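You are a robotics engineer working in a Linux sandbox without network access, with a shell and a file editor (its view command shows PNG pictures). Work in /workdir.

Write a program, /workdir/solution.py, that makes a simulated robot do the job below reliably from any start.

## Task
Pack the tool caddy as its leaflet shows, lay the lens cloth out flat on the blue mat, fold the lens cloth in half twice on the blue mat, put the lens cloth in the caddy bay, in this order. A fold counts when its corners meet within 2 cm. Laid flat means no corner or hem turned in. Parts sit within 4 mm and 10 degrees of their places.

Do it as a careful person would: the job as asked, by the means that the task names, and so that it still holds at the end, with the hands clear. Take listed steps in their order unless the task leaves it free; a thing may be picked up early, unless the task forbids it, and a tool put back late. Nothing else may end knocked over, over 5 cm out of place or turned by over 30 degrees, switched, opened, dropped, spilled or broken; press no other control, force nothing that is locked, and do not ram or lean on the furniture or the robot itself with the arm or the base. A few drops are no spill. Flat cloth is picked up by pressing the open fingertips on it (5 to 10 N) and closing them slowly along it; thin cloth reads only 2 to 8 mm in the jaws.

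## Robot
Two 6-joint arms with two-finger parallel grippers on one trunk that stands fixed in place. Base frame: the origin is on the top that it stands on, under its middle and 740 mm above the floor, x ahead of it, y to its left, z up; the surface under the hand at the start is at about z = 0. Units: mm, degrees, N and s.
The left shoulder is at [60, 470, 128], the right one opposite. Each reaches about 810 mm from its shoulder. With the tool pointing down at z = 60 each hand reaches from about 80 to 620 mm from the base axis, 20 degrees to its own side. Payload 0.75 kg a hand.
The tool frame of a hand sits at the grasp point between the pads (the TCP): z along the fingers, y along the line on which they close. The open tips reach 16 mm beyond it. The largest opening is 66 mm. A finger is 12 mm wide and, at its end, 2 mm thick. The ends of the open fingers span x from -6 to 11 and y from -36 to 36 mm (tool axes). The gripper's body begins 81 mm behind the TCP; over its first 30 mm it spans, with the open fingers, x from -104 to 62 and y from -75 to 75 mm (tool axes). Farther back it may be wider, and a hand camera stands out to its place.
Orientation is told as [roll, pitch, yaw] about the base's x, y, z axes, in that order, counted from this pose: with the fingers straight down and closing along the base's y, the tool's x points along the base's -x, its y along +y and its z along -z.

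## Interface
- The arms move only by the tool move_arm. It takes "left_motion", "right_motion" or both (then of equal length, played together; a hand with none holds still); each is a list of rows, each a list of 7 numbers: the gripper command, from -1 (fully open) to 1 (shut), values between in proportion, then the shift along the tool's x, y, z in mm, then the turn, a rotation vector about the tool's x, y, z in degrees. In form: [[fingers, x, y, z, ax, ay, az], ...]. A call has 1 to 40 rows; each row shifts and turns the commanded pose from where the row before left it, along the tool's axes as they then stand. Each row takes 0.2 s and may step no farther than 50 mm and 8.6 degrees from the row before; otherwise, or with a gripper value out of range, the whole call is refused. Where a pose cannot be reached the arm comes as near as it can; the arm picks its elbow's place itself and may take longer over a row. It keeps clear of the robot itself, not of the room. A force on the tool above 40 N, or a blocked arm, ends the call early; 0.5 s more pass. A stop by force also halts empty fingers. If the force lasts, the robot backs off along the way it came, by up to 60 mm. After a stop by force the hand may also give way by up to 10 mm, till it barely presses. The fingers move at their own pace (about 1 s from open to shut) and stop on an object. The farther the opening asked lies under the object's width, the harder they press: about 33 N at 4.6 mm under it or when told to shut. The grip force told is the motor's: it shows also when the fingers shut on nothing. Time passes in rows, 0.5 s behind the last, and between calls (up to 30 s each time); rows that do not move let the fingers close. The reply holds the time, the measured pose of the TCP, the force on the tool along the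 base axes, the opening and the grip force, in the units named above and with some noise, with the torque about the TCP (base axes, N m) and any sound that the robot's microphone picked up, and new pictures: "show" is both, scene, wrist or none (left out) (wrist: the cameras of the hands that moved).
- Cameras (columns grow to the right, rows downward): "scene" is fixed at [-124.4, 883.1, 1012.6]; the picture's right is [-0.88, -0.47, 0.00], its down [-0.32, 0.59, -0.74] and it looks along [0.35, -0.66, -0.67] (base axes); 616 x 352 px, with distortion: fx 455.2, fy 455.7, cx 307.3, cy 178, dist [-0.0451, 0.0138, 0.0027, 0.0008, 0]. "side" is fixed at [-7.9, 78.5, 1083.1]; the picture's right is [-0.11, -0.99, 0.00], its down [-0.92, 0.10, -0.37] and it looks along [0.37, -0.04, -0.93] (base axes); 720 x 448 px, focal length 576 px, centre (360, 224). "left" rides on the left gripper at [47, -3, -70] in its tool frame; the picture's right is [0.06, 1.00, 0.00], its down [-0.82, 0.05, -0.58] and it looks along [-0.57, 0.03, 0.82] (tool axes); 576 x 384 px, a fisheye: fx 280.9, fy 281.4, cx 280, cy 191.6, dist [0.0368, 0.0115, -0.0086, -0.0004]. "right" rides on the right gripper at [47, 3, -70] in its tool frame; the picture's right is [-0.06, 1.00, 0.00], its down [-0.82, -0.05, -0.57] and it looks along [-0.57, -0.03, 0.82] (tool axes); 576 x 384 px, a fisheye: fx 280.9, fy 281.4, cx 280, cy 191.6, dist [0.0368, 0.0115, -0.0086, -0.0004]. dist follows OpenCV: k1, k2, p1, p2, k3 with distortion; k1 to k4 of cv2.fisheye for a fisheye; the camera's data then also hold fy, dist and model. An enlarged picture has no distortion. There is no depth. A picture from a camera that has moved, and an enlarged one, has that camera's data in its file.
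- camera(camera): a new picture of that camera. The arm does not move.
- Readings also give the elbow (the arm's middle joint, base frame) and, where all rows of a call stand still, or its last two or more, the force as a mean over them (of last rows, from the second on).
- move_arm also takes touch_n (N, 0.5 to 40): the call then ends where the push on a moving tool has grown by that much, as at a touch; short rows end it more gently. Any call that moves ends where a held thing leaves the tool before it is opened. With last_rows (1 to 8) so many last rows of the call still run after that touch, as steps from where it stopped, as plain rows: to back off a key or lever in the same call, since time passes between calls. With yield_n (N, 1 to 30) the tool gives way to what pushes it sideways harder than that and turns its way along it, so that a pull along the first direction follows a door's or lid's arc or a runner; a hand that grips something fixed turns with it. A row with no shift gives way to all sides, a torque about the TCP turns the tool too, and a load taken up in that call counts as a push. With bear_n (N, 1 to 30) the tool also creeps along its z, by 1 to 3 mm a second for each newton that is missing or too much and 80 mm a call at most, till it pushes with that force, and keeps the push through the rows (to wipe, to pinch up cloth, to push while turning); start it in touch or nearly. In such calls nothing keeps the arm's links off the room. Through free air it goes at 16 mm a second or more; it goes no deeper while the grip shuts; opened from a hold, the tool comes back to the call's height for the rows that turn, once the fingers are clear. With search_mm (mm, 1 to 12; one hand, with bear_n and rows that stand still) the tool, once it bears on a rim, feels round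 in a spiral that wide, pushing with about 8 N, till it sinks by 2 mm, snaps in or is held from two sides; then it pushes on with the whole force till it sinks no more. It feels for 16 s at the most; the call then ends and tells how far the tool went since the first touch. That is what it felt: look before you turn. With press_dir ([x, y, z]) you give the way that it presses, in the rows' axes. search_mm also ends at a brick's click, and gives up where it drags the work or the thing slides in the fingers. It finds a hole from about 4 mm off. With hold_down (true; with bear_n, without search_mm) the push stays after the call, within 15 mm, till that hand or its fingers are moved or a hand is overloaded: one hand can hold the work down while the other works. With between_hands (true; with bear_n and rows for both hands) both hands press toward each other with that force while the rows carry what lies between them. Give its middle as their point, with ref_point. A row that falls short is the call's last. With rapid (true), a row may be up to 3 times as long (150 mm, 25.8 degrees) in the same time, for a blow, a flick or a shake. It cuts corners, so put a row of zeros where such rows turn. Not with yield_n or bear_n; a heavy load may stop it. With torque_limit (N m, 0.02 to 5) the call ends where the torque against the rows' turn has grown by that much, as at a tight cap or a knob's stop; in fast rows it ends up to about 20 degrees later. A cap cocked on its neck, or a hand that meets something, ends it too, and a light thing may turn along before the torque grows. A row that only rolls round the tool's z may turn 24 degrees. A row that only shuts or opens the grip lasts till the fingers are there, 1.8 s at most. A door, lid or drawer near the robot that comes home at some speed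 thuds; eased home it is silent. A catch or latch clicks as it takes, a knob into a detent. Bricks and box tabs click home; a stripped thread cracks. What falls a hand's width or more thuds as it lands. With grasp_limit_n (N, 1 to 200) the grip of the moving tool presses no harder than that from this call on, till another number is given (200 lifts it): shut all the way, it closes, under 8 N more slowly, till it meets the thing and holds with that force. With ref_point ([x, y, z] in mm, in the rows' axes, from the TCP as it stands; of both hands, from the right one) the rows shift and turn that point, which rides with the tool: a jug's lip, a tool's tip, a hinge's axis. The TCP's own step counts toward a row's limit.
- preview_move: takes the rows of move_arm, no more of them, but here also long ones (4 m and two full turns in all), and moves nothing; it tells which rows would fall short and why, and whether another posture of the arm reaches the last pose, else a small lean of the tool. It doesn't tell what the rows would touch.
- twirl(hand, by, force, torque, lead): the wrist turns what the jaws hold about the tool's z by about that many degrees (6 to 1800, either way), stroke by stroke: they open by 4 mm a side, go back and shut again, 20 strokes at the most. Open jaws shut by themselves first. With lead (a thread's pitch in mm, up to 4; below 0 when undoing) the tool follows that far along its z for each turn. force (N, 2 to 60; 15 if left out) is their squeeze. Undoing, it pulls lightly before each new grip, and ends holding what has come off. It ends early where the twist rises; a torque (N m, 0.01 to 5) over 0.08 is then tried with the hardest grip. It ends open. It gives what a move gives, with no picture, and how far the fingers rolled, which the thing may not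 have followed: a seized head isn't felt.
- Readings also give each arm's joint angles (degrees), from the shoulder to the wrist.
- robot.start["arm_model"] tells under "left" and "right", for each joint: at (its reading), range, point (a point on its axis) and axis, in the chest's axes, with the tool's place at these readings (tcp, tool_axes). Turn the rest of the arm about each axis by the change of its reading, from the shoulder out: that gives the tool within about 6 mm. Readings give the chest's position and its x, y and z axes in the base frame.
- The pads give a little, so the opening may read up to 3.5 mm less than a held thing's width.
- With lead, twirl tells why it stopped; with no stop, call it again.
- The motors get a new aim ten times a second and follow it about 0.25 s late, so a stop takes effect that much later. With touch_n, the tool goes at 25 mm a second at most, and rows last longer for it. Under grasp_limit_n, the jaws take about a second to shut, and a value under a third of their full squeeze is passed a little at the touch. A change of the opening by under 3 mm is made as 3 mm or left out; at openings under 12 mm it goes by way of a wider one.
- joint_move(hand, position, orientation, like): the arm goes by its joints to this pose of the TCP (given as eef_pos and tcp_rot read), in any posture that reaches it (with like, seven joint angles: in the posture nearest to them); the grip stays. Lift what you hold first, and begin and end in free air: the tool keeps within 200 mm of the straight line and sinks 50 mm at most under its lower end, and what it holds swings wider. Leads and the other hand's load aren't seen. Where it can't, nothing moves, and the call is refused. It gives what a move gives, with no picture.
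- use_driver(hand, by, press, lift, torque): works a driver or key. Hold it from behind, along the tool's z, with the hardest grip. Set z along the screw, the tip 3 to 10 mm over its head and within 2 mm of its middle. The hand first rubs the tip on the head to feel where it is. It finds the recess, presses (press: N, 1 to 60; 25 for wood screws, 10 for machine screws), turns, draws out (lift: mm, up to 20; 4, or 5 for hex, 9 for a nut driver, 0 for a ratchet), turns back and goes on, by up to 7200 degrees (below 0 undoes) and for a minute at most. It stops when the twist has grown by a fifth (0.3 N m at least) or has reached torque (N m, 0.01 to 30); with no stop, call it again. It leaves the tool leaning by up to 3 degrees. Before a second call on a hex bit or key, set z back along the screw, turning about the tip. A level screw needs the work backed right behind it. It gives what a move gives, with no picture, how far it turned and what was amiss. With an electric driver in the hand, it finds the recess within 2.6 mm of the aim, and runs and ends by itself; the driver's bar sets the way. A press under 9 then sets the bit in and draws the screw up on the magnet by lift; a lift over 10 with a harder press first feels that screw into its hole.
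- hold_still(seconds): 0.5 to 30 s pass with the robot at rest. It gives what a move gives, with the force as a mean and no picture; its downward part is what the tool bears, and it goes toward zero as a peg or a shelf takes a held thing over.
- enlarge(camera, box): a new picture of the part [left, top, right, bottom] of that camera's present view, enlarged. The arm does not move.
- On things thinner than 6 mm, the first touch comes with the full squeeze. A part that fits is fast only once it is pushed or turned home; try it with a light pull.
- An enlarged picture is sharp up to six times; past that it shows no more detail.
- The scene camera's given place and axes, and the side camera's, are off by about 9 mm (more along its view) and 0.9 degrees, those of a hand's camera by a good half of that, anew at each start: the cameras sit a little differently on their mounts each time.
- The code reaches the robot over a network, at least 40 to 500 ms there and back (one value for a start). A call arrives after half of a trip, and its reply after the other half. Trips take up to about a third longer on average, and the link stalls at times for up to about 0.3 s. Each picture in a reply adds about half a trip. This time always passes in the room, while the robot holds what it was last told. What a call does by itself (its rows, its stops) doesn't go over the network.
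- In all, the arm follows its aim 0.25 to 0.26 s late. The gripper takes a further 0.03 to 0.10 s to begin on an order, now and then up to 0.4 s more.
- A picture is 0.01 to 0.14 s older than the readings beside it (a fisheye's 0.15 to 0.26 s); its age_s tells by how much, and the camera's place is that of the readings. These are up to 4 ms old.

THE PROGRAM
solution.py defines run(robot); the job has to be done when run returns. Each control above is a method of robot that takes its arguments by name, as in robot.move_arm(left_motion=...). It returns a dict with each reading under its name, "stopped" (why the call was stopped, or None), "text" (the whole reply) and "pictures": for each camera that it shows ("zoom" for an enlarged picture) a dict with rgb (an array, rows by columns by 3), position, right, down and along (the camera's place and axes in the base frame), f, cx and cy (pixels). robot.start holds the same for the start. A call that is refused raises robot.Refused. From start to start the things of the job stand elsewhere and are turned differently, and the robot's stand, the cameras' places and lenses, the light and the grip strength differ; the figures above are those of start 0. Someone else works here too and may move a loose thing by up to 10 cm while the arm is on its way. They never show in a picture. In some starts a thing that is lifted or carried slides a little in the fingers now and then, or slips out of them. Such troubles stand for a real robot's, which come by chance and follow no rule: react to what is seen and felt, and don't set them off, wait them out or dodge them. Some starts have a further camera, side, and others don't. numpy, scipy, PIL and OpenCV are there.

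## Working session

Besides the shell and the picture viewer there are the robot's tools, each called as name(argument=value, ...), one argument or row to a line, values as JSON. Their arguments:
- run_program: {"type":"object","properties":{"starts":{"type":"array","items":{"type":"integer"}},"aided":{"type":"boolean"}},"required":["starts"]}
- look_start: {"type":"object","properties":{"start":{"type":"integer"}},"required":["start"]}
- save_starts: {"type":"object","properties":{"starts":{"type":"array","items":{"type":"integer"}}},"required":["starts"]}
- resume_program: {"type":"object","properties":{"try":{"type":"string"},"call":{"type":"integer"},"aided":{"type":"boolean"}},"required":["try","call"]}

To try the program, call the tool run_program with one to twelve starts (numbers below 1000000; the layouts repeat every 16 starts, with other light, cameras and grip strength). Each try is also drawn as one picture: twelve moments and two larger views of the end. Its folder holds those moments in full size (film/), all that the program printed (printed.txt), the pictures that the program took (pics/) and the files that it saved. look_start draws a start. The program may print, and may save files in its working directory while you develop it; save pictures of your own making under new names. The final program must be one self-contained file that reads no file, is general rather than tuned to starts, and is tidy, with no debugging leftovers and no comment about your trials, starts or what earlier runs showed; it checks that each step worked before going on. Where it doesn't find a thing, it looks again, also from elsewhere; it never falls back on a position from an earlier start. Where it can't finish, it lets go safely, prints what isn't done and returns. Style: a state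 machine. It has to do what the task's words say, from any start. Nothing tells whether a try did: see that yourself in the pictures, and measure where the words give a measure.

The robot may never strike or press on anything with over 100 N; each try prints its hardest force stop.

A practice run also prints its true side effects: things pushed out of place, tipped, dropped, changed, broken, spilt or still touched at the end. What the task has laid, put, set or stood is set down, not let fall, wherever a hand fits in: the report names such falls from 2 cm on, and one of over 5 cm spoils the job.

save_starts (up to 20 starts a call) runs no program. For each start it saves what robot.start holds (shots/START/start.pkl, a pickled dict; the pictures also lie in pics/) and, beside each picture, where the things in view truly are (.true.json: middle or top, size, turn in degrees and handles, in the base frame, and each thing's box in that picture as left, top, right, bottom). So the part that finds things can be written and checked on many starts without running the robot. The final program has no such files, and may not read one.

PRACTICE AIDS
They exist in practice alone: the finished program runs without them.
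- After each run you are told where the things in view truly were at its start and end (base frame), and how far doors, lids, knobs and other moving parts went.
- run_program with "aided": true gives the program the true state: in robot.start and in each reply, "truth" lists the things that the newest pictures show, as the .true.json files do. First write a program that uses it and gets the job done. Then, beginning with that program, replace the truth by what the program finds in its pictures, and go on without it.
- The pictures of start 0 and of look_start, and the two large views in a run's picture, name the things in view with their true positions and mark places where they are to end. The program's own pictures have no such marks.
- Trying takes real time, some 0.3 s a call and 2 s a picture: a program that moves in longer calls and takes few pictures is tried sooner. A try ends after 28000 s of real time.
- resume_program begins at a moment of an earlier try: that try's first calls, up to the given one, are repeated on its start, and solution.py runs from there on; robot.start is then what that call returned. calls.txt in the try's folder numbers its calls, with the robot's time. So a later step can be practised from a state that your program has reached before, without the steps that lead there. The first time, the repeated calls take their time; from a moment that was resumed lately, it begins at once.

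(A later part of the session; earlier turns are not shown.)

```bash
cd /workdir && diff -r src_048 src | grep -v '^Only' | head -400
```

```text
diff -r src_048/g_packing.py src/g_packing.py
28a29,31
>     def forget(self):
>         self.pose, self.score = None, 0.0
> 
113,117c116,121
<         if found.score > self.LIKELY:
<             part.pose, part.score = found.pose, max(part.score, found.score)
<         elif found.score < 0.35 or part is self.part:
<             part.pose, part.score = None, 0.0
<         return found.score > self.LIKELY
---
>         score = found.score if found.in_view > 0.4 else 0.0     # else the fit has slid onto another part
>         if score > self.LIKELY:
>             part.pose, part.score = found.pose, max(part.score, score)
>         elif score < 0.35 or part is self.part:
>             part.forget()
>         return score > self.LIKELY
122,124c126,129
<         shapes = dict.fromkeys(part.shape for part in self.loose if part.score < self.SURE)
<         sightings = [(found, shape) for shape in shapes
<                      for found in Search(picture, shape, self.fixed).anywhere(low, high)
---
>         known_twins = {part.shape: [twin.body for twin in self.loose if twin.shape is part.shape and twin.score > self.SURE]
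>                        for part in self.loose if part.score < self.SURE}
>         sightings = [(found, shape) for shape, twins in known_twins.items()
>                      for found in Search(picture, shape, self.fixed + twins).anywhere(low, high)
132c137
<                     other.pose, other.score = None, 0.0
---
>                     other.forget()
305a311,315
>     def start_afresh(self):
>         for part in self.loose:
>             part.forget()
>         return self.survey
> 
324c334
<             return self.choose
---
>             return self.choose if self.tries[self.part.pocket] % 3 else self.start_afresh
514c524
<         self.part.pose, self.part.score = None, 0.0
---
>         self.part.forget()
diff -r src_048/i_hands.py src/i_hands.py
41a42,47
> def ending_together(tracks):
>     """Tracks of which the shorter waits at its first station."""
>     count = max(map(len, tracks.values()))
>     return {arm: (track[:1] * count + track)[-count:] for arm, track in tracks.items()}
> 
> 
54c60
<         for extra in range(0, 1 if station.firm else 41, 2):
---
>         for extra in sorted(range(-16, 41, 2), key=abs)[:1 if station.firm else None]:
138,139c144,150
<     def closing(self):
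<         """The stations from the first touch until the fingers are shut.
---
>     def drawing(self):
>         """The stations from the first touch until the upper layer is drawn back."""
>         return [replace(self.opened(min(by, self.draw)), stack=1.0).station() for by in np.arange(0, self.draw + 8, 4.0) if self.draw]
> 
>     @property
>     def sweeping(self):
>         """The stations from there until the fingers are shut.
143,144d153
<         drawing = [replace(self.opened(min(by, self.draw)), stack=1.0).station()
<                    for by in np.arange(0, self.draw + 8, 4.0) if self.draw]
146c155
<         return drawing + [leading.station(share) for share in np.linspace(0, 1, int(leading.width / 4.5) + 1)]
---
>         return [leading.station(share) for share in [*np.linspace(0, 1, int(leading.width / 4.5) + 1), 1, 1]]
303c312
<         tracks = {arm: pinch.closing for arm, pinch in pinches.items()}
---
>         tracks = {arm: pinch.drawing + pinch.sweeping for arm, pinch in pinches.items()}
306,307c315,320
<             count = max(map(len, tracks.values()))
<             self.lead({arm: (track[:1] * count + track)[-count:] for arm, track in tracks.items()}, shifts=shifts)
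---
>             self.lead(ending_together(tracks), shifts=shifts)
>             # A layer that slides under the inner finger wedges the jaws: that finger has to bear more of the push.
>             again = {arm: pinch.sweeping[::-1] + replace(pinch, stack=pinch.stack - 0.7).sweeping
>                      for arm, pinch in pinches.items() if arm.opening > 7.3}
>             if again:
>                 self.lead(ending_together(again), shifts=shifts)
diff -r src_048/j_cloth.py src/j_cloth.py
10c10
<     STOW_DRAW = 8.0
---
>     TRAIL = 50.0
306a307,312
>     STROKE_ALL = True
> 
>     def trails(self, arm, layers):
>         """Whether a hand lays a fold with its fingers slanting back, which leaves no kink. Only the left has room to."""
>         return arm is self.left and layers > 1
> 
313c319
<         way, low, roll = yaw_of(hem), 7 + 2 * layers, 3 * layers
---
>         way, low, tracks = yaw_of(hem), 7 + 2 * layers, {}
315,318c321,330
<         steps = [(ahead, z, roll, 0) for ahead, z in carry]
<         steps += [(0, low, roll, 0), (11, low, 20, 22), (16, low + 5, 20, 28), (16, HOVER, 10, 28)]
<         tracks = {arm: [Station(at_height(apply(hem, (ahead - pinch.held, places[arm], 0)), z), way, *fingers, most_lean=28)
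<                         for ahead, z, *fingers in steps] for arm, pinch in pinches.items()}
---
>         for arm, pinch in pinches.items():
>             if self.trails(arm, layers):
>                 steps = [(ahead - 4, z, -share * self.TRAIL, 0, lean)
>                          for (ahead, z), share, lean in zip(carry + ((0, low),), (0.4, 0.8, 1, 1), (24, 16, 8, 8))]
>                 steps += [(ahead, z, -self.TRAIL, 12, 8) for ahead, z in ((0, low), (32, low + 2), (40, HOVER))]
>             else:
>                 steps = [(ahead, z, 3 * layers, 0, 28) for ahead, z in carry + ((0, low),)]
>                 steps += [(11, low, 20, 22, 28), (16, low + 5, 20, 28, 28), (16, HOVER, 10, 28, 28)]
>             tracks[arm] = [Station(at_height(apply(hem, (ahead - pinch.held, places[arm], 0)), z), way, roll, opening, most_lean=lean)
>                            for ahead, z, roll, opening, lean in steps]
329c341
<             if arm is not creased:
---
>             if arm is not creased and (self.STROKE_ALL or not self.trails(arm, layers)):
347c359
<         for arms in itertools.permutations((self.left, self.right)):
---
>         for arms in itertools.permutations((self.right, self.left)):
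355,356c367,368
<         number = hands.plan(*(choice[0] for choice in choices))
<         if number is None:
---
>         choice = next((choice for choice in choices if hands.plan(choice[0]) is not None), None)
>         if choice is None:
358c370
<         _, self.pinches, pull = choices[number]
---
>         _, self.pinches, pull = choice
407c419
<         goal = hem @ upright(self.SECOND_OVERSHOOT, -np.clip(narrower + 2, 0, 10))
---
>         goal = hem @ upright(self.SECOND_OVERSHOOT, -np.clip(narrower + 4, 0, 12))
411c423
<             rising = {arm: [Station(at_height(pinch.anchor + ahead * along(way), z), way, 10) for ahead, z in ((22, 40), (60, 74))]
---
>             rising = {arm: [Station(at_height(pinch.anchor + ahead * along(way), z), way) for ahead, z in ((22, 40), (60, 74))]
444c456
<         pinch = Pinch.at_edge(at_height(spine, MAT_TOP), way, 12 + 4 * self.tries["stow"], 0, 2.5, self.STOW_DRAW)
---
>         pinch = Pinch.at_edge(at_height(spine, MAT_TOP), way, 12 + 4 * self.tries["stow"], 0, 2.5, 7)
```

```bash
cd /workdir && python3 res.py 048 && cat src/i_hands.py
```

```text
01 0.98 n13,57 | F1 0,4,8 3,4,10 | F2 z3 11,5,10 2,19,6 -10,13,20 (22/24) | end z11 10,-2,16 8,14,11 -9,9,25 (21/23)
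02 0.97 n12,13 | F1 4,2,0 3,3,3 | F2 z3 1,0,4 10,4,3 -7,2,9 (17/18) | end z10 4,-6,11 15,-4,8 -3,-4,15 (18/19)
03 0.98 F1 -5,-2,4 -2,4,10 | X | F1 3,-4,3 -9,19,17 | F2 z6 2,-4,6 4,0,10 8,-16,18 (17/21) | end z10 2,-7,11 9,-2,17 7,-8,24 (10/17)
16 0.98 F1 1,-9,10 -1,4,9 | F2 z5 1,-7,5 18,-9,4 -5,-1,22 (24/30) | end z9 -1,-11,10 13,-23,10 -20,1,22 (40/42)
92 0.99 F1 1,-3,9 2,4,7 | F2 z6 3,0,7 8,1,15 -1,-8,17 (12/13) | end z12 4,-4,12 11,-6,20 3,-11,22 (12/15)
93 0.97 F1 -1,-5,1 -1,4,9 | X | F1 4,-9,0 -1,18,17 | X | F1 8,-10,0 -2,19,22 | F2 z6 -4,-9,4 -18,-2,10 -2,-25,26 (28/32) | end z9 -4,-10,9 55,4,17 49,-12,18 (60/61)
94 None [100] FAILED the right battery could not be packed | [105] FAILED the cloth's hem is out of reach
95 0.99 F1 4,11,15 3,-3,3 | F2 z3 -7,19,6 21,15,3 13,22,14 (28/28) | end z8 -5,18,9 29,14,16 17,28,10 (34/34)
96 0.95 n2,157 | n-57,125 | n-53,104 | n-2,36 | F1 -8,10,2 -7,10,8 | F2 z3 16,6,3 -7,14,9 -10,2,21 (26/31) | end z8 18,-2,11 -1,9,14 -15,5,26 (33/36)
97 0.97 F1 -9,0,11 -10,-4,3 | F2 z2 7,-1,3 32,3,1 12,17,14 (32/32) | end z8 13,-6,8 43,-1,9 25,12,21 (43/43)
98 0.98 n18,28 | F1 14,1,12 8,2,4 | F2 z3 -7,1,6 3,6,13 -13,5,20 (16/21) | end z8 -3,-5,12 8,-4,20 -12,3,24 (21/21)
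99 0.99 F1 4,4,-1 6,1,8 | F2 z3 -1,3,3 8,11,9 -11,5,11 (19/20) | end z8 1,0,9 12,5,17 -4,6,15 (16/16)


# ---------------------------------------------------------------- handling the cloth

HOVER = 45.0


def along(angle):
    """Level unit vector of a heading."""
    return about_z(angle)[:, 0]


def at_height(point, height):
    return np.array([point[0], point[1], height], float)


@dataclass
class Station:
    """A place for the middle of the fingertips, and the height of their lowest corner."""

    point: np.ndarray
    way: float                  # heading of the line on which the fingers close
    roll: float = 0.0           # of the fingers toward that heading
    opening: float = 0.0
    firm: bool = False          # the hand may not tilt any further to get there
    most_lean: float = 90.0
    lean_cost: float = 1.0

    def raised(self, height):
        return replace(self, point=self.point + height * UP)


def joined(*parts):
    """Tracks made of the given pieces, one after the other."""
    return {arm: [station for part in parts for station in part[arm]] for arm in parts[0]}


def first(tracks, count=1):
    return {arm: track[:count] for arm, track in tracks.items()}


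def ending_together(tracks):
    """Tracks of which the shorter waits at its first station."""
    count = max(map(len, tracks.values()))
    return {arm: (track[:1] * count + track)[-count:] for arm, track in tracks.items()}


@dataclass
class Hold:
    """How a hand holds the cloth: to which side of the closing line its camera looks, and its lean that way."""

    arm: Arm
    side: int
    lean: float

    def pose(self, station):
        yaw = station.way + 90 * self.side
        outward = unit(((station.point - self.arm.shoulder) @ about_z(yaw))[:2])
        lean = np.clip(self.lean, -station.most_lean, station.most_lean)
        for extra in sorted(range(-16, 41, 2), key=abs)[:1 if station.firm else None]:
            pose = fingers_at(station.point, yaw, lean + 0.6 * extra * outward[0],
                              extra * outward[1] - self.side * station.roll, station.opening)
            if self.arm.at_ease(pose):
                break
        return pose


@dataclass
class Pinch:
    """The inner finger presses on the cloth and stays; the outer one sweeps the cloth up against it."""

    anchor: np.ndarray          # under the inner finger, at the height of the outer one
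    way: float                  # heading from the outer finger to the inner one
    width: float
    depth: float                # of the anchor from the cloth's edge
    aside: float = 0.0          # how far to the left of a corner it lies, if it is near one
    stack: float = 0.0          # how much higher the inner finger lies
    draw: float = 0.0           # how far the inner finger first draws the upper layer back from the edge

    @classmethod
    def at_edge(cls, point, way, depth, aside, stack, draw=0.0):
        """The pinch that begins with the outer finger beside the cloth, so that it gathers all layers."""
        return cls(point + about_z(way) @ (depth, aside, 0), way, depth + 9 + 3 * (not aside and not draw), depth, aside, stack, draw)

    @classmethod
    def on_top(cls, outline, near, way, reach=60):
        """The pinch nearest to a point at which both fingertips come down on the cloth; None if there is none."""
        middles, half = near + level(grid(span(reach, 2), span(reach, 2)), 0), 16 * along(way)
        middles = middles[np.minimum(outline.depth(middles - half), outline.depth(middles + half)) > 9]
        if not len(middles):
            return None
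        return cls(middles[np.linalg.norm(middles - near, axis=1).argmin()] + half, way, 32.0, 41.0)

    @property
    def middle(self):
        return self.anchor - along(self.way) * self.width / 2

    @property
    def held(self):
        """How much cloth lies between the fingertips and the hem."""
        return self.depth + 0.7 * self.draw

    def margins(self, outline):
        """The depth and the place aside that this pinch has on an outline."""
        inward, left = along(self.way), along(self.way + 90)
        depth = (self.anchor - outline.edge(self.anchor, -inward)) @ inward
        if not self.aside:
            return np.array([depth, 0.0])
        middle = self.anchor - inward * min(self.width, depth) / 2 * (not self.draw)
        return np.array([depth, (middle - outline.edge(middle, -np.sign(self.aside) * left)) @ left])

    def fitted(self, outline, deeper=0.0):
        """The same pinch, set at its depth and its place aside on an outline."""
        pinch = replace(self, anchor=self.anchor + np.sign(self.aside) * 8 * along(self.way + 90),
                        width=self.width + deeper, depth=self.depth + deeper)
        for _ in range(3):
            shift = (pinch.depth, pinch.aside) - pinch.margins(outline)
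            pinch = replace(pinch, anchor=pinch.anchor + about_z(self.way)[:, :2] @ shift)
        return pinch if np.linalg.norm(pinch.anchor - self.anchor) < 20 else self

    def station(self, share=0.0, lift=0.0):
        """The fingers when they have closed by a share of the way."""
        width = self.width * (1 - share)
        slope = self.stack / max(width, 12.0)
        middle = self.anchor - along(self.way) * width / 2 * np.sqrt(1 - slope ** 2)
        return Station(middle + lift * UP, self.way, np.degrees(np.arcsin(slope)), width, firm=lift < HOVER,
                       lean_cost=8 if self.draw else 1)

    def shifted(self, inward):
        return replace(self, anchor=self.anchor + inward * along(self.way))

    def on_mat(self, mat):
        """The pinch, shortened so that the outer finger does not begin beside the mat and catch on its edge."""
        outer = apply(inverse(mat), self.anchor - self.width * along(self.way))
        beyond = max(0.0, np.abs(outer[:2]).max() + 4 - MAT_HALF) * bool(self.stack)
        deeper = max(0.0, beyond - 8)
        return replace(self.shifted(deeper), width=self.width - beyond + deeper, depth=self.depth + deeper)

    def opened(self, by):
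        """The pinch when the inner finger has drawn the upper layer that far back."""
        return replace(self.shifted(by), width=self.width + by)

    @property
    def drawing(self):
        """The stations from the first touch until the upper layer is drawn back."""
        return [replace(self.opened(min(by, self.draw)), stack=1.0).station() for by in np.arange(0, self.draw + 8, 4.0) if self.draw]

    @property
    def sweeping(self):
        """The stations from there until the fingers are shut.

        Where the outer finger bears the whole push, the hand trails, and its command leads by as much.
        """
        leading = self.opened(self.draw).shifted(6.0 * bool(self.draw))
        return [leading.station(share) for share in [*np.linspace(0, 1, int(leading.width / 4.5) + 1), 1, 1]]

    @property
    def lifted(self):
        """The shut fingers just off the table."""
        return self.shifted(self.draw if self.stack else -self.width / 2).station(1.0, 16)

    @property
    def stations(self):
        return [self.station(), self.opened(self.draw).station(1.0), self.station(lift=HOVER)]


@dataclass
class Stroke:
    """One fingertip holds the upper layer down; the other slides away from it and smooths that layer."""

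    end: np.ndarray             # where the cloth's edge is to lie, at the height of what it lies on
    way: float
    layers: int

    def station(self, width, lift=0.0):
        slope = 0.3 * LAYER * self.layers / max(width, 20.0)
        middle = self.end + along(self.way) * (10 - WIDEST + width / 2) + (0.55 * LAYER * self.layers + lift) * UP
        return Station(middle, self.way, np.degrees(np.arcsin(slope)), width, firm=True)

    @property
    def stations(self):
        return [self.station(12, HOVER), self.station(12), self.station(WIDEST), self.station(WIDEST, HOVER)]



def arm_gap(first, second):
    """Least distance between two arms, each given as (arm, tool pose, opening)."""
    forearms = []
    for arm, pose, _ in (first, second):
        joints = arm.calibration.joints(arm.side, pose)
        way = (about_z(joints[0]) @ about_y(joints[1] + joints[2]))[:, 2]
        forearms.append(pose[:3, 3] - HAND_LENGTH * pose[:3, 2] - np.linspace(0, FOREARM, 11)[:, None] * way)
    solids = [hand_solids(pose, opening) for _, pose, opening in (first, second)]
    return min(clearance(hand_points(*first[1:]), solids[1]), clearance(forearms[0], solids[1]) - 32,
               clearance(forearms[1], solids[0]) - 32,
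               np.linalg.norm(forearms[0][:, None] - forearms[1], axis=2).min() - 64)


class Hands:
    """Plans and plays what one hand, or both together, do with the cloth.

    A track is a list of stations; the tracks of both hands are equally long.
    """

    def __init__(self, place, large, small):
        self.place, self.large, self.small = place, large, small
        self.holds = {}

    def _options(self, arm, track, sides):
        """The holds with which an arm reaches all of a track, with their cost and poses."""
        for side, lean in itertools.product(sides, span(40, 4)):
            hold, poses = Hold(arm, side, lean), []
            for station in track:
                poses.append(hold.pose(station))
                if not arm.at_ease(poses[-1]):
                    break
            else:
                twists = [arm.twist(pose) for pose in poses]
                if np.abs(twists).max() < 163 and np.abs(np.diff(twists)).max() < 100:
                    tilt = max(180 - tilt_of(pose) for pose in poses)
                    yield track[0].lean_cost * lean ** 2 + tilt ** 2 / 2 + abs(twists[0]), hold, poses

    def _room(self, arm, track, poses):
        return min(min(hand_gap(pose, station.opening, self.large, self.small) + 6, arm.foot_gap(pose, station.opening),
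                       apply(pose, HAND_POINTS)[:, 2].min() - 4) for station, pose in zip(track, poses))

    def plan(self, *choices, sides=None):
        """Chooses the easiest holds for any of some sets of tracks, and tells for which; None if there are none."""
        plans = [(sum(option[0] for option in options), number, options) for number, tracks in enumerate(choices)
                 for options in itertools.product(*(self._options(arm, track, (sides[arm],) if sides else (1, -1))
                                                    for arm, track in tracks.items()))]
        plans.sort(key=lambda plan: plan[0])
        room = {}
        for margin in (18, 12, 7):
            for _, number, options in plans:
                tracks = choices[number]
                for _, hold, poses in options:
                    if id(hold) not in room:
                        room[id(hold)] = self._room(hold.arm, tracks[hold.arm], poses)
                if min(room[id(hold)] for _, hold, _ in options) < margin:
                    continue
                moments = zip(*([(hold.arm, pose, station.opening) for station, pose in zip(tracks[hold.arm], poses)]
                                for _, hold, poses in options))
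                if len(options) == 1 or all(arm_gap(*moment) > margin for moment in moments):
                    self.holds = {hold.arm: hold for _, hold, _ in options}
                    return number
        return None

    def lead(self, tracks, pace=18.0, shifts=None, **options):
        """Leads the hands along their tracks; where they press on something, shifted, and one row to a station."""
        paths = {arm: [arm.pose] for arm in tracks}
        grips = {arm: [arm.grip] for arm in tracks}
        for stations in zip(*tracks.values()):
            goals = {arm: (moved(self.holds[arm].pose(station), shifts[arm] if shifts else 0),
                           1 - 2 * station.opening / WIDEST) for arm, station in zip(tracks, stations)}
            count = 1 if shifts else max(max(len(arm.line(paths[arm][-1], pose, pace)), int(abs(grip - grips[arm][-1]) / 0.4))
                                         for arm, (pose, grip) in goals.items())
            for arm, (pose, grip) in goals.items():
                paths[arm] += arm.line(paths[arm][-1], pose, pace, count=count)
                grips[arm] += np.linspace(grips[arm][-1], grip, count + 1)[1:].tolist()
        return self.place.follow({arm: path[1:] for arm, path in paths.items()}, free=not shifts,
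                                 grips={arm: values[1:] for arm, values in grips.items()}, **options)

    def reach(self, stations):
        """Brings the hands to stations above the cloth, and gives the picture of each."""
        for arm, station in stations.items():
            pose = self.holds[arm].pose(station)
            arm.set_opening(station.opening)
            if np.linalg.norm(step_between(arm.pose, pose)) > 100:
                back = unit((arm.shoulder - station.point) * (1, 1, 0)) * 50 * (len(stations) > 1)
                self.place.travel(arm, arm.eased(moved(pose, back + 50 * UP)))
        self.lead({arm: [station] for arm, station in stations.items()}, 25, look=True)
        return {arm: self.place.look(arm) for arm in stations}

    def choose(self, track):
        """The nearest hand that can follow a track alone, with the other one out of its way; None if neither can."""
        place = self.place
        for arm in sorted((place.left, place.right), key=lambda arm: np.linalg.norm(arm.tip - track[0].point)):
            if self.plan({arm: track}) is not None:
                place.make_room(arm, track[0].point)
                return arm
        return None

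    def slide(self, arm, track):
        """Presses the fingertips on the cloth, and draws it along with them."""
        self.reach({arm: track[0].raised(HOVER)})
        self.lead({arm: [track[0].raised(2)]}, 10)
        path = arm.through([self.holds[arm].pose(station) for station in track[1:]], 10)
        self.place.follow({arm: [arm.pose] * 6 + path}, free=False, look=True, bear_n=4, press_dir=(-arm.pose[2, :3]).tolist())
        arm.lose_aim()
        self.place.move(arm, raised(arm.pose, HOVER), pace=10, free=False)

    def nudge(self, start, shift):
        """Draws a point of the upper layer along with shut fingers."""
        for firm, shoulder in itertools.product((True, False), (self.place.left.shoulder, self.place.right.shoulder)):
            track = [Station(point, heading(start - shoulder) + 90, firm=firm) for point in (start, start + shift)]
            arm = self.choose(track)
            if arm:
                return self.slide(arm, track)

    def press(self, tracks, force):
        """Presses the fingertips on the cloth. Gives the shift with which each hand's command keeps that up."""
        self.lead({arm: [station.raised(6)] for arm, (station,) in tracks.items()}, 10)
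        self.lead(tracks, shifts={arm: -(1 + 3 / arm.stiffness) * UP for arm in tracks})
        shifts = {arm: (arm.pose - self.holds[arm].pose(station))[:3, 3]
                  - np.clip(4.0, force / arm.stiffness, 12 / arm.stiffness) * UP for arm, (station,) in tracks.items()}
        self.lead(tracks, shifts=shifts)
        return shifts

    def pinch(self, pinches):
        """Gathers the cloth between the fingers and lifts it a little."""
        tracks = {arm: pinch.drawing + pinch.sweeping for arm, pinch in pinches.items()}
        shifts = self.press(first(tracks), 9.0)
        if any(pinch.stack for pinch in pinches.values()):
            self.lead(ending_together(tracks), shifts=shifts)
            # A layer that slides under the inner finger wedges the jaws: that finger has to bear more of the push.
            again = {arm: pinch.sweeping[::-1] + replace(pinch, stack=pinch.stack - 0.7).sweeping
                     for arm, pinch in pinches.items() if arm.opening > 7.3}
            if again:
                self.lead(ending_together(again), shifts=shifts)
        else:
            self.place.grip(list(pinches), 0, rows=7)
        self.lead({arm: [pinch.lifted] for arm, pinch in pinches.items()}, 8, look=True)

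    def wipe(self, tracks, force):
        """Presses the fingertips on the cloth, leads them along their tracks there, and lifts them."""
        self.lead(tracks, shifts=self.press(first(tracks), force))
        self.lead({arm: [track[-1].raised(HOVER)] for arm, track in tracks.items()}, 9, look=True)

    def smooth(self, stroke):
        """Plays a stroke, if a hand can get there."""
        arm = self.choose(stroke.stations)
        if arm:
            self.reach({arm: stroke.station(12).raised(HOVER)})
            self.wipe({arm: [stroke.station(width) for width in np.linspace(12, WIDEST, 13)]}, 6.0)

    @property
    def holding(self):
        """The hands that have cloth between their shut fingers."""
        return [arm for arm in self.holds if arm.grip > 0.9 and 0.9 < arm.opening < 12]

    def withdraw(self):
        """Lifts the hands and takes them apart."""
        paths = {}
        for arm in self.holds:
            up = arm.eased(raised(arm.pose, max(10.0, 120 - arm.pose[2, 3])))
            back = arm.eased(moved(up, unit((arm.shoulder - up[:3, 3]) * (1, 1, 0)) * 50 + 20 * UP))
            paths[arm] = arm.line(arm.pose, up, 0, count=4) + arm.line(up, back, 0, count=2)
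        self.place.follow(paths)
```

```bash
cd /workdir && cat src/j_cloth.py
```

```text
# ---------------------------------------------------------------- the cloth

class Cloth:
    """The states that lay the cloth out on the mat, fold it twice, and put it in the bay."""

    NEAR_HEM, RIGHT_HEM, FOLDED_HEM = -144.0, -128.0, -37.0     # places on the mat
    DRAPING = ((145, 250), (195, 205), (285, 140))      # x and z of the hands, from where the cloth hangs clear of the caddy
    TRAIL = 50.0
    DRAG = 62.0             # how far the laid cloth is drawn along to smooth it
    FETCHED_HEM = -55.0     # heading of the left hem when the cloth lies between the caddy and the arm's foot
    FIRST_OVERSHOOT, SECOND_OVERSHOOT = 7.5, 8.0     # how far beyond the free hem a hem is laid: it springs back

    def __init__(self, place, packing):
        self.place, self.packing = place, packing
        self.left, self.right = place.left, place.right
        self.hands = self.outline = self.pinches = None
        self.ways = self.left_stub = None       # how the hands carry a hem, and how much of it is left of the left one
        self.shape = self.lower = None          # the rectangle that the cloth covers, and the hem that a fold is laid on
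        self.flaw = self.lacking = None         # where the laid cloth falls short of its square, and by how much
        self.tries = Counter()

    def attempt(self, what, most, complaint):
        self.tries[what] += 1
        if self.tries[what] > most:
            raise Failed(complaint)

    def on_mat(self, x, y, z=MAT_TOP):
        return apply(self.place.mat, (x, y, z))

    @property
    def ahead(self):
        """Heading of the mat's sides that run away from the robot."""
        return yaw_of(self.place.mat)

    # ------------------------------------------------------------ looking

    def trace(self, pictures, middle, reach, height, cell=1.25):
        solids = [self.packing.fixed[-1]] + self.packing.bodies() if height < BAY_FLOOR else self.packing.bodies()
        return Outline(pictures, middle, reach, height, solids, cell)

    def overview(self, middle, height, size=CLOTH, enough=0.98):
        """Looks at the cloth from above with the nearer hand, until all of its outline has been seen."""
        place = self.place
        on_mat = middle[1] > place.caddy[1, 3] + CADDY_HALF[1]
        arm = self.left if on_mat else self.right
        place.make_room(arm, middle)
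        arm.set_opening(WIDEST)
        pictures = []
        for distance, ahead in ((170 + size, -28), (130 + size, -18), (80 + size, -8), (50 + size, 6)):
            poses = [gaze(middle, distance, self.ahead + yaw, ahead, slant=30) for yaw in (0, 90, -90, 180)]
            for pose in sorted(poses, key=lambda pose: abs(arm.twist(pose) - arm.joints[5])):
                if not arm.reaches(pose) or hand_gap(pose, WIDEST, place.furniture) < 20:
                    continue
                picture = place.view(arm, pose)
                if on_mat:
                    yellow = blurred(picture.colours["yellow"], 3)
                    place.locator.mat(picture, lambda points: sample(yellow, picture.project(points)) > 0.05)
                pictures.append(picture)
                self.outline = self.trace(pictures, middle, size / 2 + 110, height)
                if self.outline.area > 4000 and (self.outline.in_view > enough or len(pictures) > 2):
                    return self.outline
        raise Failed("the cloth is not where it was put")

    # ------------------------------------------------------------ taking hold

    def refitted(self, pinch, picture, misses):
        """The pinch as it is to be made, given a picture from above it; None if the cloth is no longer about there."""
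        close = self.trace([picture], pinch.anchor, 90, self.outline.height)
        if not pinch.stack:
            inward = unit((close.middle - pinch.middle) * (1, 1, 0))
            return Pinch.on_top(close, pinch.middle + 5 * bool(misses) * inward, pinch.way, 20)
        if misses:
            return pinch.fitted(close, 4).on_mat(self.place.mat)
        if not self.outline.matches(close, pinch.anchor):
            return None
        # Cloth that stands up seems to reach too far from any one place; only what both views show is on the mat.
        return pinch.fitted(self.trace(self.outline.pictures + [picture], pinch.anchor, 90, close.height)).on_mat(self.place.mat)

    def take(self, attempts=3):
        """Makes the pinches, each a little deeper if it misses. Tells whether all hands hold the cloth."""
        hands = self.hands
        for misses in range(attempts):
            empty = {arm: pinch for arm, pinch in self.pinches.items() if arm not in hands.holding}
            if not empty:
                break
            pictures = hands.reach({arm: pinch.station(lift=HOVER) for arm, pinch in empty.items()})
            empty = {arm: self.refitted(pinch, pictures[arm], misses) for arm, pinch in empty.items()}
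            if None in empty.values():
                return False
            self.pinches.update(empty)
            hands.pinch(empty)
        return len(hands.holding) == len(self.pinches)

    def lifts_clear(self, tracks):
        """Lifts the pinched hem, and tells whether no layer has stayed behind on the mat."""
        self.hands.lead(tracks, 16, look=True)
        spots = np.vstack([np.linspace(*(pinch.shifted(inward).anchor for pinch in self.pinches.values()), 12) for inward in (0, 6)])
        return len(self.hands.holding) == 2 and all(cloth_at(self.place.look(arm), spots).sum() < 3 for arm in self.pinches)

    def put_back(self):
        """Lets the cloth go where it was taken."""
        tracks = {arm: [pinch.station(1.0, 6), pinch.station(0.0, 6), pinch.station(0.0, HOVER)]
                  for arm, pinch in self.pinches.items() if arm in self.hands.holding}
        if tracks:
            self.hands.lead(tracks, 12)
        self.hands.withdraw()

    @property
    def facing(self):
        """The sides with which the hands' cameras face each other while they carry a hem ahead of the cloth."""
        return {self.left: 1, self.right: -1}

    @property
    def pinching(self):
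        return {arm: pinch.stations for arm, pinch in self.pinches.items()}

    # ------------------------------------------------------------ laying out

    def find(self):
        """Looks over the table for the cloth."""
        place = self.place
        beside_mat = block((-200, 200), (MAT_HALF + 15, 500), (0, 12), 500).placed(place.mat)
        walls = [solid.placed(place.caddy) for solid in ROUND_BAY]
        self.hands = Hands(place, place.furniture + walls + [beside_mat], self.packing.bodies())
        self.right.set_opening(WIDEST)
        pictures = []
        for (x, y), yaw, ahead in self.packing.SURVEY[2:]:
            pictures.append(place.view(self.right, gaze((x, y, 0), 330, yaw, ahead)))
            outline = self.trace(pictures, (350, place.right_edge + 350), 420, LAYER, cell=4.0)
            if outline.area > 12000 and outline.in_view > 0.6:
                self.overview(outline.middle, LAYER, enough=0.9)
                return self.fetch
        raise Failed("the cloth was not found")

    def fetch(self):
        """Slides the cloth by its left hem round the arm's foot, until the left hand reaches that hem's near corner."""
        self.attempt("fetch", 4, "the cloth could not be brought within reach of both hands")
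        place, hands, arm = self.place, self.hands, self.right
        foot = arm.shoulder * (1, 1, 0)
        corner = self.outline.corner(-25, -1)
        spots = (np.array([length, -22, 0]) for length in range(45, 200, 5))
        spot = next(spot for spot in spots if np.linalg.norm(apply(corner.pose, spot) - foot) > 190 + 10 * self.tries["fetch"])
        gate = apply(place.caddy, (-CADDY_HALF[0], -CADDY_HALF[1], 0))
        y = self.left.shoulder[1] - 622
        goal = upright(gate[0] - max(50, (y - gate[1] + 12) / np.tan(np.radians(-self.FETCHED_HEM))), y, self.FETCHED_HEM, LAYER)
        start, entry = apply(corner.pose, spot), apply(goal, spot + (95, -12, 0))
        between = (start + entry) / 2 - foot
        route = [(start, yaw_of(corner.pose)), (apply(goal, spot), self.FETCHED_HEM)]
        if start[1] < entry[1]:
            route[1:1] = [(foot + between * max(1, 195 / np.linalg.norm(between)), (route[0][1] + self.FETCHED_HEM) / 2),
                          (entry, self.FETCHED_HEM)]
        track = [Station(at_height(point, LAYER), way, opening=44, firm=True) for point, way in route]
        if hands.plan({arm: track}) is None:
            raise Failed("the cloth's hem is out of reach")
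        hands.slide(arm, track)
        self.overview(apply(goal, (130, -30, 0)), LAYER, enough=0.95)
        return self.lift

    def draping(self, gap):
        """Tracks that hang the cloth in front of the mat by a hem held that wide, and begin to draw it onto the mat."""
        left = min(self.on_mat(0, self.RIGHT_HEM + CLOTH - self.left_stub)[1], self.right.shoulder[1] + 545 + gap)
        return {arm: [Station(np.array([x, y, z]), self.ways[arm]) for x, z in self.DRAPING]
                for arm, y in ((self.left, left), (self.right, left - gap))}

    def stretch(self):
        """Hangs the cloth in front of the mat and draws the held hem straight. Tells how far apart the hands hold it."""
        wanted = gap = min(apart(*(pinch.middle for pinch in self.pinches.values())), CLOTH - 30) - 4
        self.hands.lead(first(self.draping(gap)), 22, look=True)
        while wanted < CLOTH - 22 and wanted - gap < 4:
            wanted += 8
            self.hands.lead(first(self.draping(wanted)), shifts={arm: np.zeros(3) for arm in self.pinches})
            gap = apart(self.left.tip, self.right.tip)
        return gap - 3

    def rising(self, hem):
        """Tracks that draw the fetched hem, which runs along that heading, clear of the caddy, lift it,
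        and turn it across the robot's front."""
        self.ways = {arm: self.ahead + pinch.way - hem - 90 for arm, pinch in self.pinches.items()}
        gap = min(apart(*(pinch.middle for pinch in self.pinches.values())), CLOTH - 30) - 4
        middle = np.array([self.DRAPING[0][0] + 20, self.left.shoulder[1] - 660, self.DRAPING[0][1]])
        clear = {arm: pinch.middle + (-25, 0, 0) + 25 * (arm is self.right) * along(hem - 90) for arm, pinch in self.pinches.items()}
        return {arm: [Station(at_height(clear[arm], 20), pinch.way), Station(at_height(clear[arm] + (0, 15, 0), 80), pinch.way),
                      Station(middle + self.facing[arm] * gap / 2 * along(100), self.ways[arm] + 10, most_lean=24)]
                for arm, pinch in self.pinches.items()}

    def lift(self):
        """Takes the left hem by its near corner and as far along as the right hand can, and lifts the cloth."""
        self.attempt("lift", 9, "the cloth could not be picked up")
        hands, outline = self.hands, self.outline
        near, far = (at_height(outline.corner(self.FETCHED_HEM + turned, side).point, LAYER / 2)
                     for turned, side in ((-85, 1), (-70, -1)))
        hem = heading(far - near)
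        left = Pinch.on_top(outline, near, -163)
        if left is None or hands.plan({self.left: left.stations}, sides=self.facing) is None:
            return self.fetch
        for share, skew in itertools.product((1.0, 0.85, 0.7)[:1 + self.tries["free hem"]], (0, 20, -20)):
            self.pinches = {self.left: left, self.right: Pinch.on_top(outline, near + share * (far - near), hem - 90 + skew)}
            if self.pinches[self.right] and hands.plan(joined(self.pinching, self.rising(hem)), sides=self.facing) is not None:
                break
        else:
            self.tries["free hem"] += 1
            hands.nudge(outline.inside(far - 25 * along(hem), 30 + 10 * self.tries["free hem"]), 45 * along(hem - 100))
            return self.look_again
        if not self.take():
            self.put_back()
            return self.look_again
        self.left_stub = (self.pinches[self.left].middle - near) @ along(hem) - 25
        hands.lead(self.rising(hem), 26, look=True)
        return self.lay

    def look_again(self):
        self.overview(self.outline.middle, LAYER, enough=0.95)
        return self.lift

    def laying(self, gap):
        """Tracks that lay the held hem down backward, short of its place; and tracks that then press on it,
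        draw the gathered cloth out with the outer fingers, and pull the hem straight and along to its place."""
        down, flat = self.draping(gap), {}
        for arm, pinch in self.pinches.items():
            way, y = self.ways[arm], down[arm][0].point[1]
            end = np.array([self.on_mat(self.NEAR_HEM + CLOTH - 24, 0)[0], y, MAT_TOP + LAYER / 2]) + 16 * along(way)
            pinch = replace(pinch, anchor=end - (self.DRAG, 0, 0), way=way)
            down[arm] += [Station(at_height(pinch.anchor + (ahead, 0, 0), z), way, most_lean=24)
                          for ahead, z in ((-10, 88), (34, 54), (28, 34), (8, 16))]
            flat[arm] = [replace(pinch.station(share), most_lean=24) for share in np.linspace(1, 0, 8)]
            flat[arm] += [replace(flat[arm][-1], point=pinch.middle + (self.DRAG * share, 5 * self.facing[arm], 0),
                                  most_lean=24 + 16 * share ** 2) for share in np.linspace(0, 1, 12)]
        return down, flat

    def lay(self):
        """Lays the hanging cloth out on the mat, and draws it flat."""
        hands = self.hands
        if hands.plan(joined(*self.laying(CLOTH - 50)), sides=self.facing) is None:
            raise Failed("the mat is out of reach")
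        down, flat = self.laying(self.stretch())
        hands.lead(down, 22, look=True)
        hands.wipe(flat, 8.0)
        hands.withdraw()
        return self.inspect

    def inspect(self):
        """Checks that the cloth lies flat: it covers its whole square, right into the corners."""
        outline = self.overview(self.on_mat(self.NEAR_HEM + CLOTH / 2, self.RIGHT_HEM + CLOTH / 2), MAT_TOP + LAYER / 2)
        self.shape = square, half = outline.rectangle((CLOTH / 2 + 1, CLOTH / 2 + 1))
        rim = apply(square, level(np.vstack([rectangle(half, 4.0)[0], grid((-1, 1), (-1, 1)) * half]), 0))
        self.flaw = rim[outline.depth(rim).argmin()]
        self.lacking = -float(outline.depth(self.flaw))
        lenience = self.tries["turn over"] + self.tries["smooth"] / 2
        if self.lacking < 11 + lenience and outline.area > (0.995 - 0.005 * lenience) * CLOTH ** 2:
            return self.fold_once
        return self.smooth if self.lacking < 25 and self.tries["smooth"] < 3 else self.turn_over

    def smooth(self):
        """Draws the hem out where it falls short of the square, or strokes a turned corner open."""
        self.tries["smooth"] += 1
        outline, square = self.outline, self.shape[0]
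        edge = outline.points[np.linalg.norm(outline.points - self.flaw, axis=1).argmin()]
        x, y = np.sign(apply(inverse(square), self.flaw)[:2])
        corner = outline.corner(yaw_of(square) + 90 * (1 + x), x * y, edge)
        blunt = corner is not None and corner.missing > 6 and apart(corner.point, self.flaw) < 25
        if blunt and self.tries["smooth"] % 2:
            self.hands.smooth(Stroke(at_height(corner.point, MAT_TOP), heading(corner.point - edge), 1))
        else:
            self.hands.nudge(outline.inside(edge, 9), (self.flaw - edge) * (1 + 2 / self.lacking))
        return self.inspect

    def draw_left(self, ahead):
        """Draws the cloth away from the caddy by its left hem, that far from the near corner."""
        self.attempt("draw left", 5, "the cloth's hem is out of reach")
        place = self.on_mat(self.NEAR_HEM + ahead, self.RIGHT_HEM + CLOTH + 8 * self.tries["draw left"])
        corner = self.outline.corner(self.ahead, -1)
        start = self.outline.inside(corner.inward(ahead, 0), 14)
        self.hands.nudge(start, (place - corner.inward(ahead, 0)) * (1, 1, 0))
        return self.inspect

    def turn_over(self):
        """Takes the near hem, which trailed and so lies clean, and lays the cloth out again on its other face."""
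        hands, outline = self.hands, self.outline
        corners = {self.left: outline.corner(self.ahead, -1), self.right: outline.corner(self.ahead, 1)}
        if outline.in_view < 0.93 and self.tries["draw left"] < 2:
            return self.draw_left(0)
        way = heading(corners[self.left].point - corners[self.right].point) - 90
        self.pinches = {arm: Pinch.at_edge(at_height(corner.point, MAT_TOP), way, 28, 12 * corner.side, 1.5)
                        for arm, corner in corners.items()}
        self.ways, self.left_stub = dict.fromkeys(corners, self.ahead), 12
        rising = {arm: [Station(at_height(pinch.anchor - 10 * along(way), 70), way)] for arm, pinch in self.pinches.items()}
        hem = self.place.mat @ upright(self.NEAR_HEM + CLOTH + 10, self.RIGHT_HEM + CLOTH - 12)
        over = self.landing(self.pinches, hem, {self.left: 0, self.right: 24 - CLOTH}, 1)[0]
        if hands.plan(joined(self.pinching, rising, self.draping(CLOTH - 28), over)) is None:
            return self.draw_left(0)
        self.attempt("turn over", 5, "the cloth could not be laid out flat")
        self.tries["smooth"] = 0
        if not self.take():
            self.put_back()
            return self.draw_left(0)
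        hands.lead(rising, 16)
        gap = self.stretch()
        places = {self.left: 0, self.right: -gap}
        hands.lead(joined(self.draping(gap), first(self.landing(self.pinches, hem, places, 1)[0], 2)), 22)
        self.lay_on(hem, places, 1)
        return self.inspect

    # ------------------------------------------------------------ folding

    STROKE_ALL = True

    def trails(self, arm, layers):
        """Whether a hand lays a fold with its fingers slanting back, which leaves no kink. Only the left has room to."""
        return arm is self.left and layers > 1

    def landing(self, pinches, hem, places, layers):
        """Tracks that lay the pinched hem down and let it go, and strokes that smooth it where it was held.

        It is to lie along the y axis of a pose, with the hands at their places on that axis. A fold comes in low,
        so that its last stretch draws it taut.
        """
        way, low, tracks = yaw_of(hem), 7 + 2 * layers, {}
        carry = ((-100, 78), (-70, 50), (-34, low + 7)) if layers > 1 else ((-90, 85), (-58, 64), (-20, low + 19))
        for arm, pinch in pinches.items():
            if self.trails(arm, layers):
                steps = [(ahead - 4, z, -share * self.TRAIL, 0, lean)
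                         for (ahead, z), share, lean in zip(carry + ((0, low),), (0.4, 0.8, 1, 1), (24, 16, 8, 8))]
                steps += [(ahead, z, -self.TRAIL, 12, 8) for ahead, z in ((0, low), (32, low + 2), (40, HOVER))]
            else:
                steps = [(ahead, z, 3 * layers, 0, 28) for ahead, z in carry + ((0, low),)]
                steps += [(11, low, 20, 22, 28), (16, low + 5, 20, 28, 28), (16, HOVER, 10, 28, 28)]
            tracks[arm] = [Station(at_height(apply(hem, (ahead - pinch.held, places[arm], 0)), z), way, roll, opening, most_lean=lean)
                           for ahead, z, roll, opening, lean in steps]
        return tracks, {arm: Stroke(at_height(apply(hem, (0, places[arm], 0)), MAT_TOP), way, layers) for arm in pinches}

    def lay_on(self, hem, places, layers, creased=None):
        """Lays down the hem that the hands carry, and smooths its ends, but for a creased one."""
        hands = self.hands
        tracks, strokes = self.landing(self.pinches, hem, places, layers)
        hands.lead({arm: track[2:4] for arm, track in tracks.items()}, 14, look=True)
        hands.lead({arm: track[4:] for arm, track in tracks.items()}, 8, look=True)
        hands.withdraw()
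        for arm, stroke in strokes.items():
            if arm is not creased and (self.STROKE_ALL or not self.trails(arm, layers)):
                hands.smooth(stroke)
        hands.withdraw()

    @staticmethod
    def mirrored(pinches, hem):
        """The places on the free hem that lie straight across from the pinches; any others would skew the fold."""
        return {arm: apply(inverse(hem), pinch.anchor)[1] for arm, pinch in pinches.items()}

    def fold_once(self):
        """Takes the right hem by its corners, draws the cloth toward the caddy, and folds it over to the left."""
        self.attempt("fold once", 4, "the cloth could not be folded")
        hands, outline = self.hands, self.outline
        way = yaw_of(self.shape[0]) + 90
        fitted = outline.hem(self.shape[0] @ upright(0, CLOTH / 2, 90))
        hem = upright(*fitted[:2, 3], way)
        goal = self.place.mat @ upright(self.NEAR_HEM + CLOTH / 2, self.FOLDED_HEM, 90)
        choices = []
        for arms in itertools.permutations((self.right, self.left)):
            pinches = {arm: Pinch.at_edge(at_height(outline.corner(way, side).point, MAT_TOP), way, 28, 12 * side, 1.5)
                       for arm, side in zip(arms, (-1, 1))}
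            pull = {arm: [Station(at_height(pinch.anchor - 10 * along(way), 55), way),
                          Station(at_height(apply(goal @ upright(22, 0) @ inverse(hem), pinch.anchor), 90), yaw_of(goal))]
                    for arm, pinch in pinches.items()}
            over = self.landing(pinches, goal @ upright(24, 0), self.mirrored(pinches, hem), 2)[0]
            choices.append((joined({arm: pinch.stations for arm, pinch in pinches.items()}, pull, over), pinches, pull))
        choice = next((choice for choice in choices if hands.plan(choice[0]) is not None), None)
        if choice is None:
            return self.draw_left(CLOTH / 2)
        _, self.pinches, pull = choice
        if not self.take():
            self.put_back()
            return self.inspect
        places = self.mirrored(self.pinches, hem)
        hands.lead(joined(pull, first(self.landing(self.pinches, goal, places, 2)[0], 2)), 16, look=True)
        seen = self.trace([self.place.look(arm) for arm in self.pinches], goal[:3, 3], 190, outline.height)
        self.lower = seen.hem(goal @ upright(11, 0)) @ inverse(fitted) @ hem
        # The less the cloth has followed, the less of it is held in the fingers.
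        lag = apply(inverse(goal), self.lower[:3, 3])[0]
        self.lay_on(self.lower @ upright(self.FIRST_OVERSHOOT + lag / 2, 0), places, 2)
        return self.check_first_fold

    def worst_miss(self, length):
        """A spot near that end of the folded hem which misses the lower hem most, and by how much it does.

        A layer that overshoots shows in the outline; one that falls short leaves the lower layer too long.
        """
        outline, ahead, ends = self.outline, self.lower[:3, 0], []
        for side in (-1, 1):
            corner, outward = apply(self.lower, (0, side * length / 2, 0)), side * self.lower[:3, 1]
            inside = corner - 24 * ahead - 18 * outward
            hem, crease = outline.edge(inside, ahead), outline.edge(inside, -ahead)
            beyond = (hem - corner) @ ahead
            if beyond < 5:
                beyond = min(0.0, CLOTH - 2 - 2 * apart(hem, crease))
            ends.append((inside, beyond * ahead + max(0.0, (outline.edge(inside, outward) - corner) @ outward - 2) * outward))
        return max(ends, key=lambda end: np.linalg.norm(end[1]))

    def check_first_fold(self):
        """Checks that the corners meet, and draws the upper layer along where they do not."""
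        outline = self.overview(self.on_mat(self.NEAR_HEM + CLOTH / 2, self.FOLDED_HEM - CLOTH / 4), MAT_TOP + LAYER)
        self.shape = outline.rectangle((CLOTH / 2, CLOTH / 4), give=10)
        spot, miss = self.worst_miss(CLOTH)
        if np.linalg.norm(miss) < (14 if self.tries["even out"] < 3 else 26):
            return self.fold_twice
        self.attempt("even out", 5, "the corners of the cloth's first fold do not meet")
        self.hands.nudge(outline.inside(at_height(spot + miss, outline.height), 14), -miss)
        return self.check_first_fold

    def fold_twice(self):
        """Takes both layers at the far end and folds them over to the near end, crease on crease."""
        self.attempt("fold twice", 4, "the cloth could not be folded a second time")
        hands, outline = self.hands, self.outline
        strip = self.shape[0]
        way = heading(np.subtract(*(outline.edge(apply(strip, (x, 0, 0)), -strip[:3, 1]) for x in (-90, 90))))
        hem = upright(*outline.edge(strip[:3, 3], along(way))[:2], way)
        corners = {arm: at_height(outline.corner(way, side).point, MAT_TOP) for arm, side in self.facing.items()}
        narrower = (outline.corner(way + 180, -1).point - corners[self.left]) @ along(way - 90)
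        goal = hem @ upright(self.SECOND_OVERSHOOT, -np.clip(narrower + 4, 0, 12))
        for (aside, inset), stack in itertools.product(((26, 14), (20, 14), (20, 10), (18, 22)), (1.5, 0.3)):
            self.pinches = {self.left: Pinch.at_edge(corners[self.left], way, 25, aside, 2.4, 12),
                            self.right: Pinch.at_edge(corners[self.right], way, 28, -inset, stack)}
            rising = {arm: [Station(at_height(pinch.anchor + ahead * along(way), z), way) for ahead, z in ((22, 40), (60, 74))]
                      for arm, pinch in self.pinches.items()}
            over = self.landing(self.pinches, goal, self.mirrored(self.pinches, hem), 4)[0]
            if hands.plan(joined(self.pinching, rising, over)) is not None:
                break
        else:
            raise Failed("the folded cloth's far end is out of reach")
        if not self.take() or not self.lifts_clear(first(rising)):
            self.put_back()
            return self.check_first_fold
        hands.lead(joined({arm: track[1:] for arm, track in rising.items()}, first(over, 2)), 16)
        self.lower = hem
        self.lay_on(goal, self.mirrored(self.pinches, hem), 4, creased=self.right)
        return self.check_second_fold

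    def see_packet(self, middle):
        self.shape = self.overview(middle, MAT_TOP + 2 * LAYER, CLOTH / 2).rectangle((CLOTH / 4, CLOTH / 4), give=10)

    def check_second_fold(self):
        self.see_packet(apply(self.lower, (-CLOTH / 4, 0, 0)))
        if np.linalg.norm(self.worst_miss(CLOTH / 2)[1]) > 40:
            raise Failed("the corners of the cloth's second fold do not meet")
        return self.stow

    # ------------------------------------------------------------ putting away

    def stow(self):
        """Takes the packet by its last fold, which holds all layers, and draws it over the caddy's wall into the bay."""
        self.attempt("stow", 5, "the cloth could not be put in the bay")
        place, hands, arm = self.place, self.hands, self.right
        packet, _ = self.shape
        way = yaw_of(packet) + 180
        spine = self.outline.edge(packet[:3, 3], packet[:3, 0])
        pinch = Pinch.at_edge(at_height(spine, MAT_TOP), way, 12 + 4 * self.tries["stow"], 0, 2.5, 7)
        self.pinches = {arm: pinch}
        wall = apply(place.caddy, (BAY_MIDDLE[0], CADDY_HALF[1], 0))
        end = apply(place.caddy, (BAY_MIDDLE[0], -48, 0))
        route = ((pinch.anchor + (65, -8, 0), 5, 22), (wall + (-12, 69, 0), 18, 30), (wall + (26, 24, 0), 34, 46),
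                 (wall + (28, -26, 0), 56, 52), (wall + (15, -86, 0), 79, 46), (end + (8, 35, 0), 87, 34), (end, 92, 18))
        drag = {arm: [Station(at_height(point, z), way - turned, 18, most_lean=max(0, 45 - turned / 2))
                      for point, turned, z in route]}
        letting_go = {arm: [replace(drag[arm][-1], opening=26), replace(drag[arm][-1], point=at_height(end, 70), opening=26)]}
        if hands.plan(joined(self.pinching, {arm: drag[arm][:-2]})) is None:
            raise Failed("the folded cloth is out of reach")
        place.park(self.left)
        if self.take(1):
            hands.lead(drag, 15, look=True)
        if arm.tip[1] > wall[1] - 40:
            middle = arm.tip + 40 * along(way)
            self.put_back()
            self.see_packet(middle)
            return self.stow
        hands.lead(letting_go, 15)
        hands.withdraw()
        return self.check_bay

    def check_bay(self):
        """Checks that none of the cloth hangs over the bay's walls, and takes the hands away."""
        bay = self.place.caddy @ upright(*BAY_MIDDLE)
        points = apply(inverse(bay), self.overview(bay[:3, 3], BAY_FLOOR + 3 * LAYER, CLOTH / 2).points)[:, :2]
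        over = np.sign(points) * np.maximum(np.abs(points) - BAY_HALF - 8, 0)
        if over.any():
            self.attempt("draw in", 3, "the cloth hangs out of its bay")
            shift = -(over.max(0) + over.min(0))
            self.hands.nudge(at_height(self.outline.middle, BAY_FLOOR + LAYER), self.place.caddy[:3, :2] @ (shift + 10 * np.sign(shift)))
            return self.check_bay
        for arm in (self.left, self.right):
            self.place.park(arm)
        return None
```

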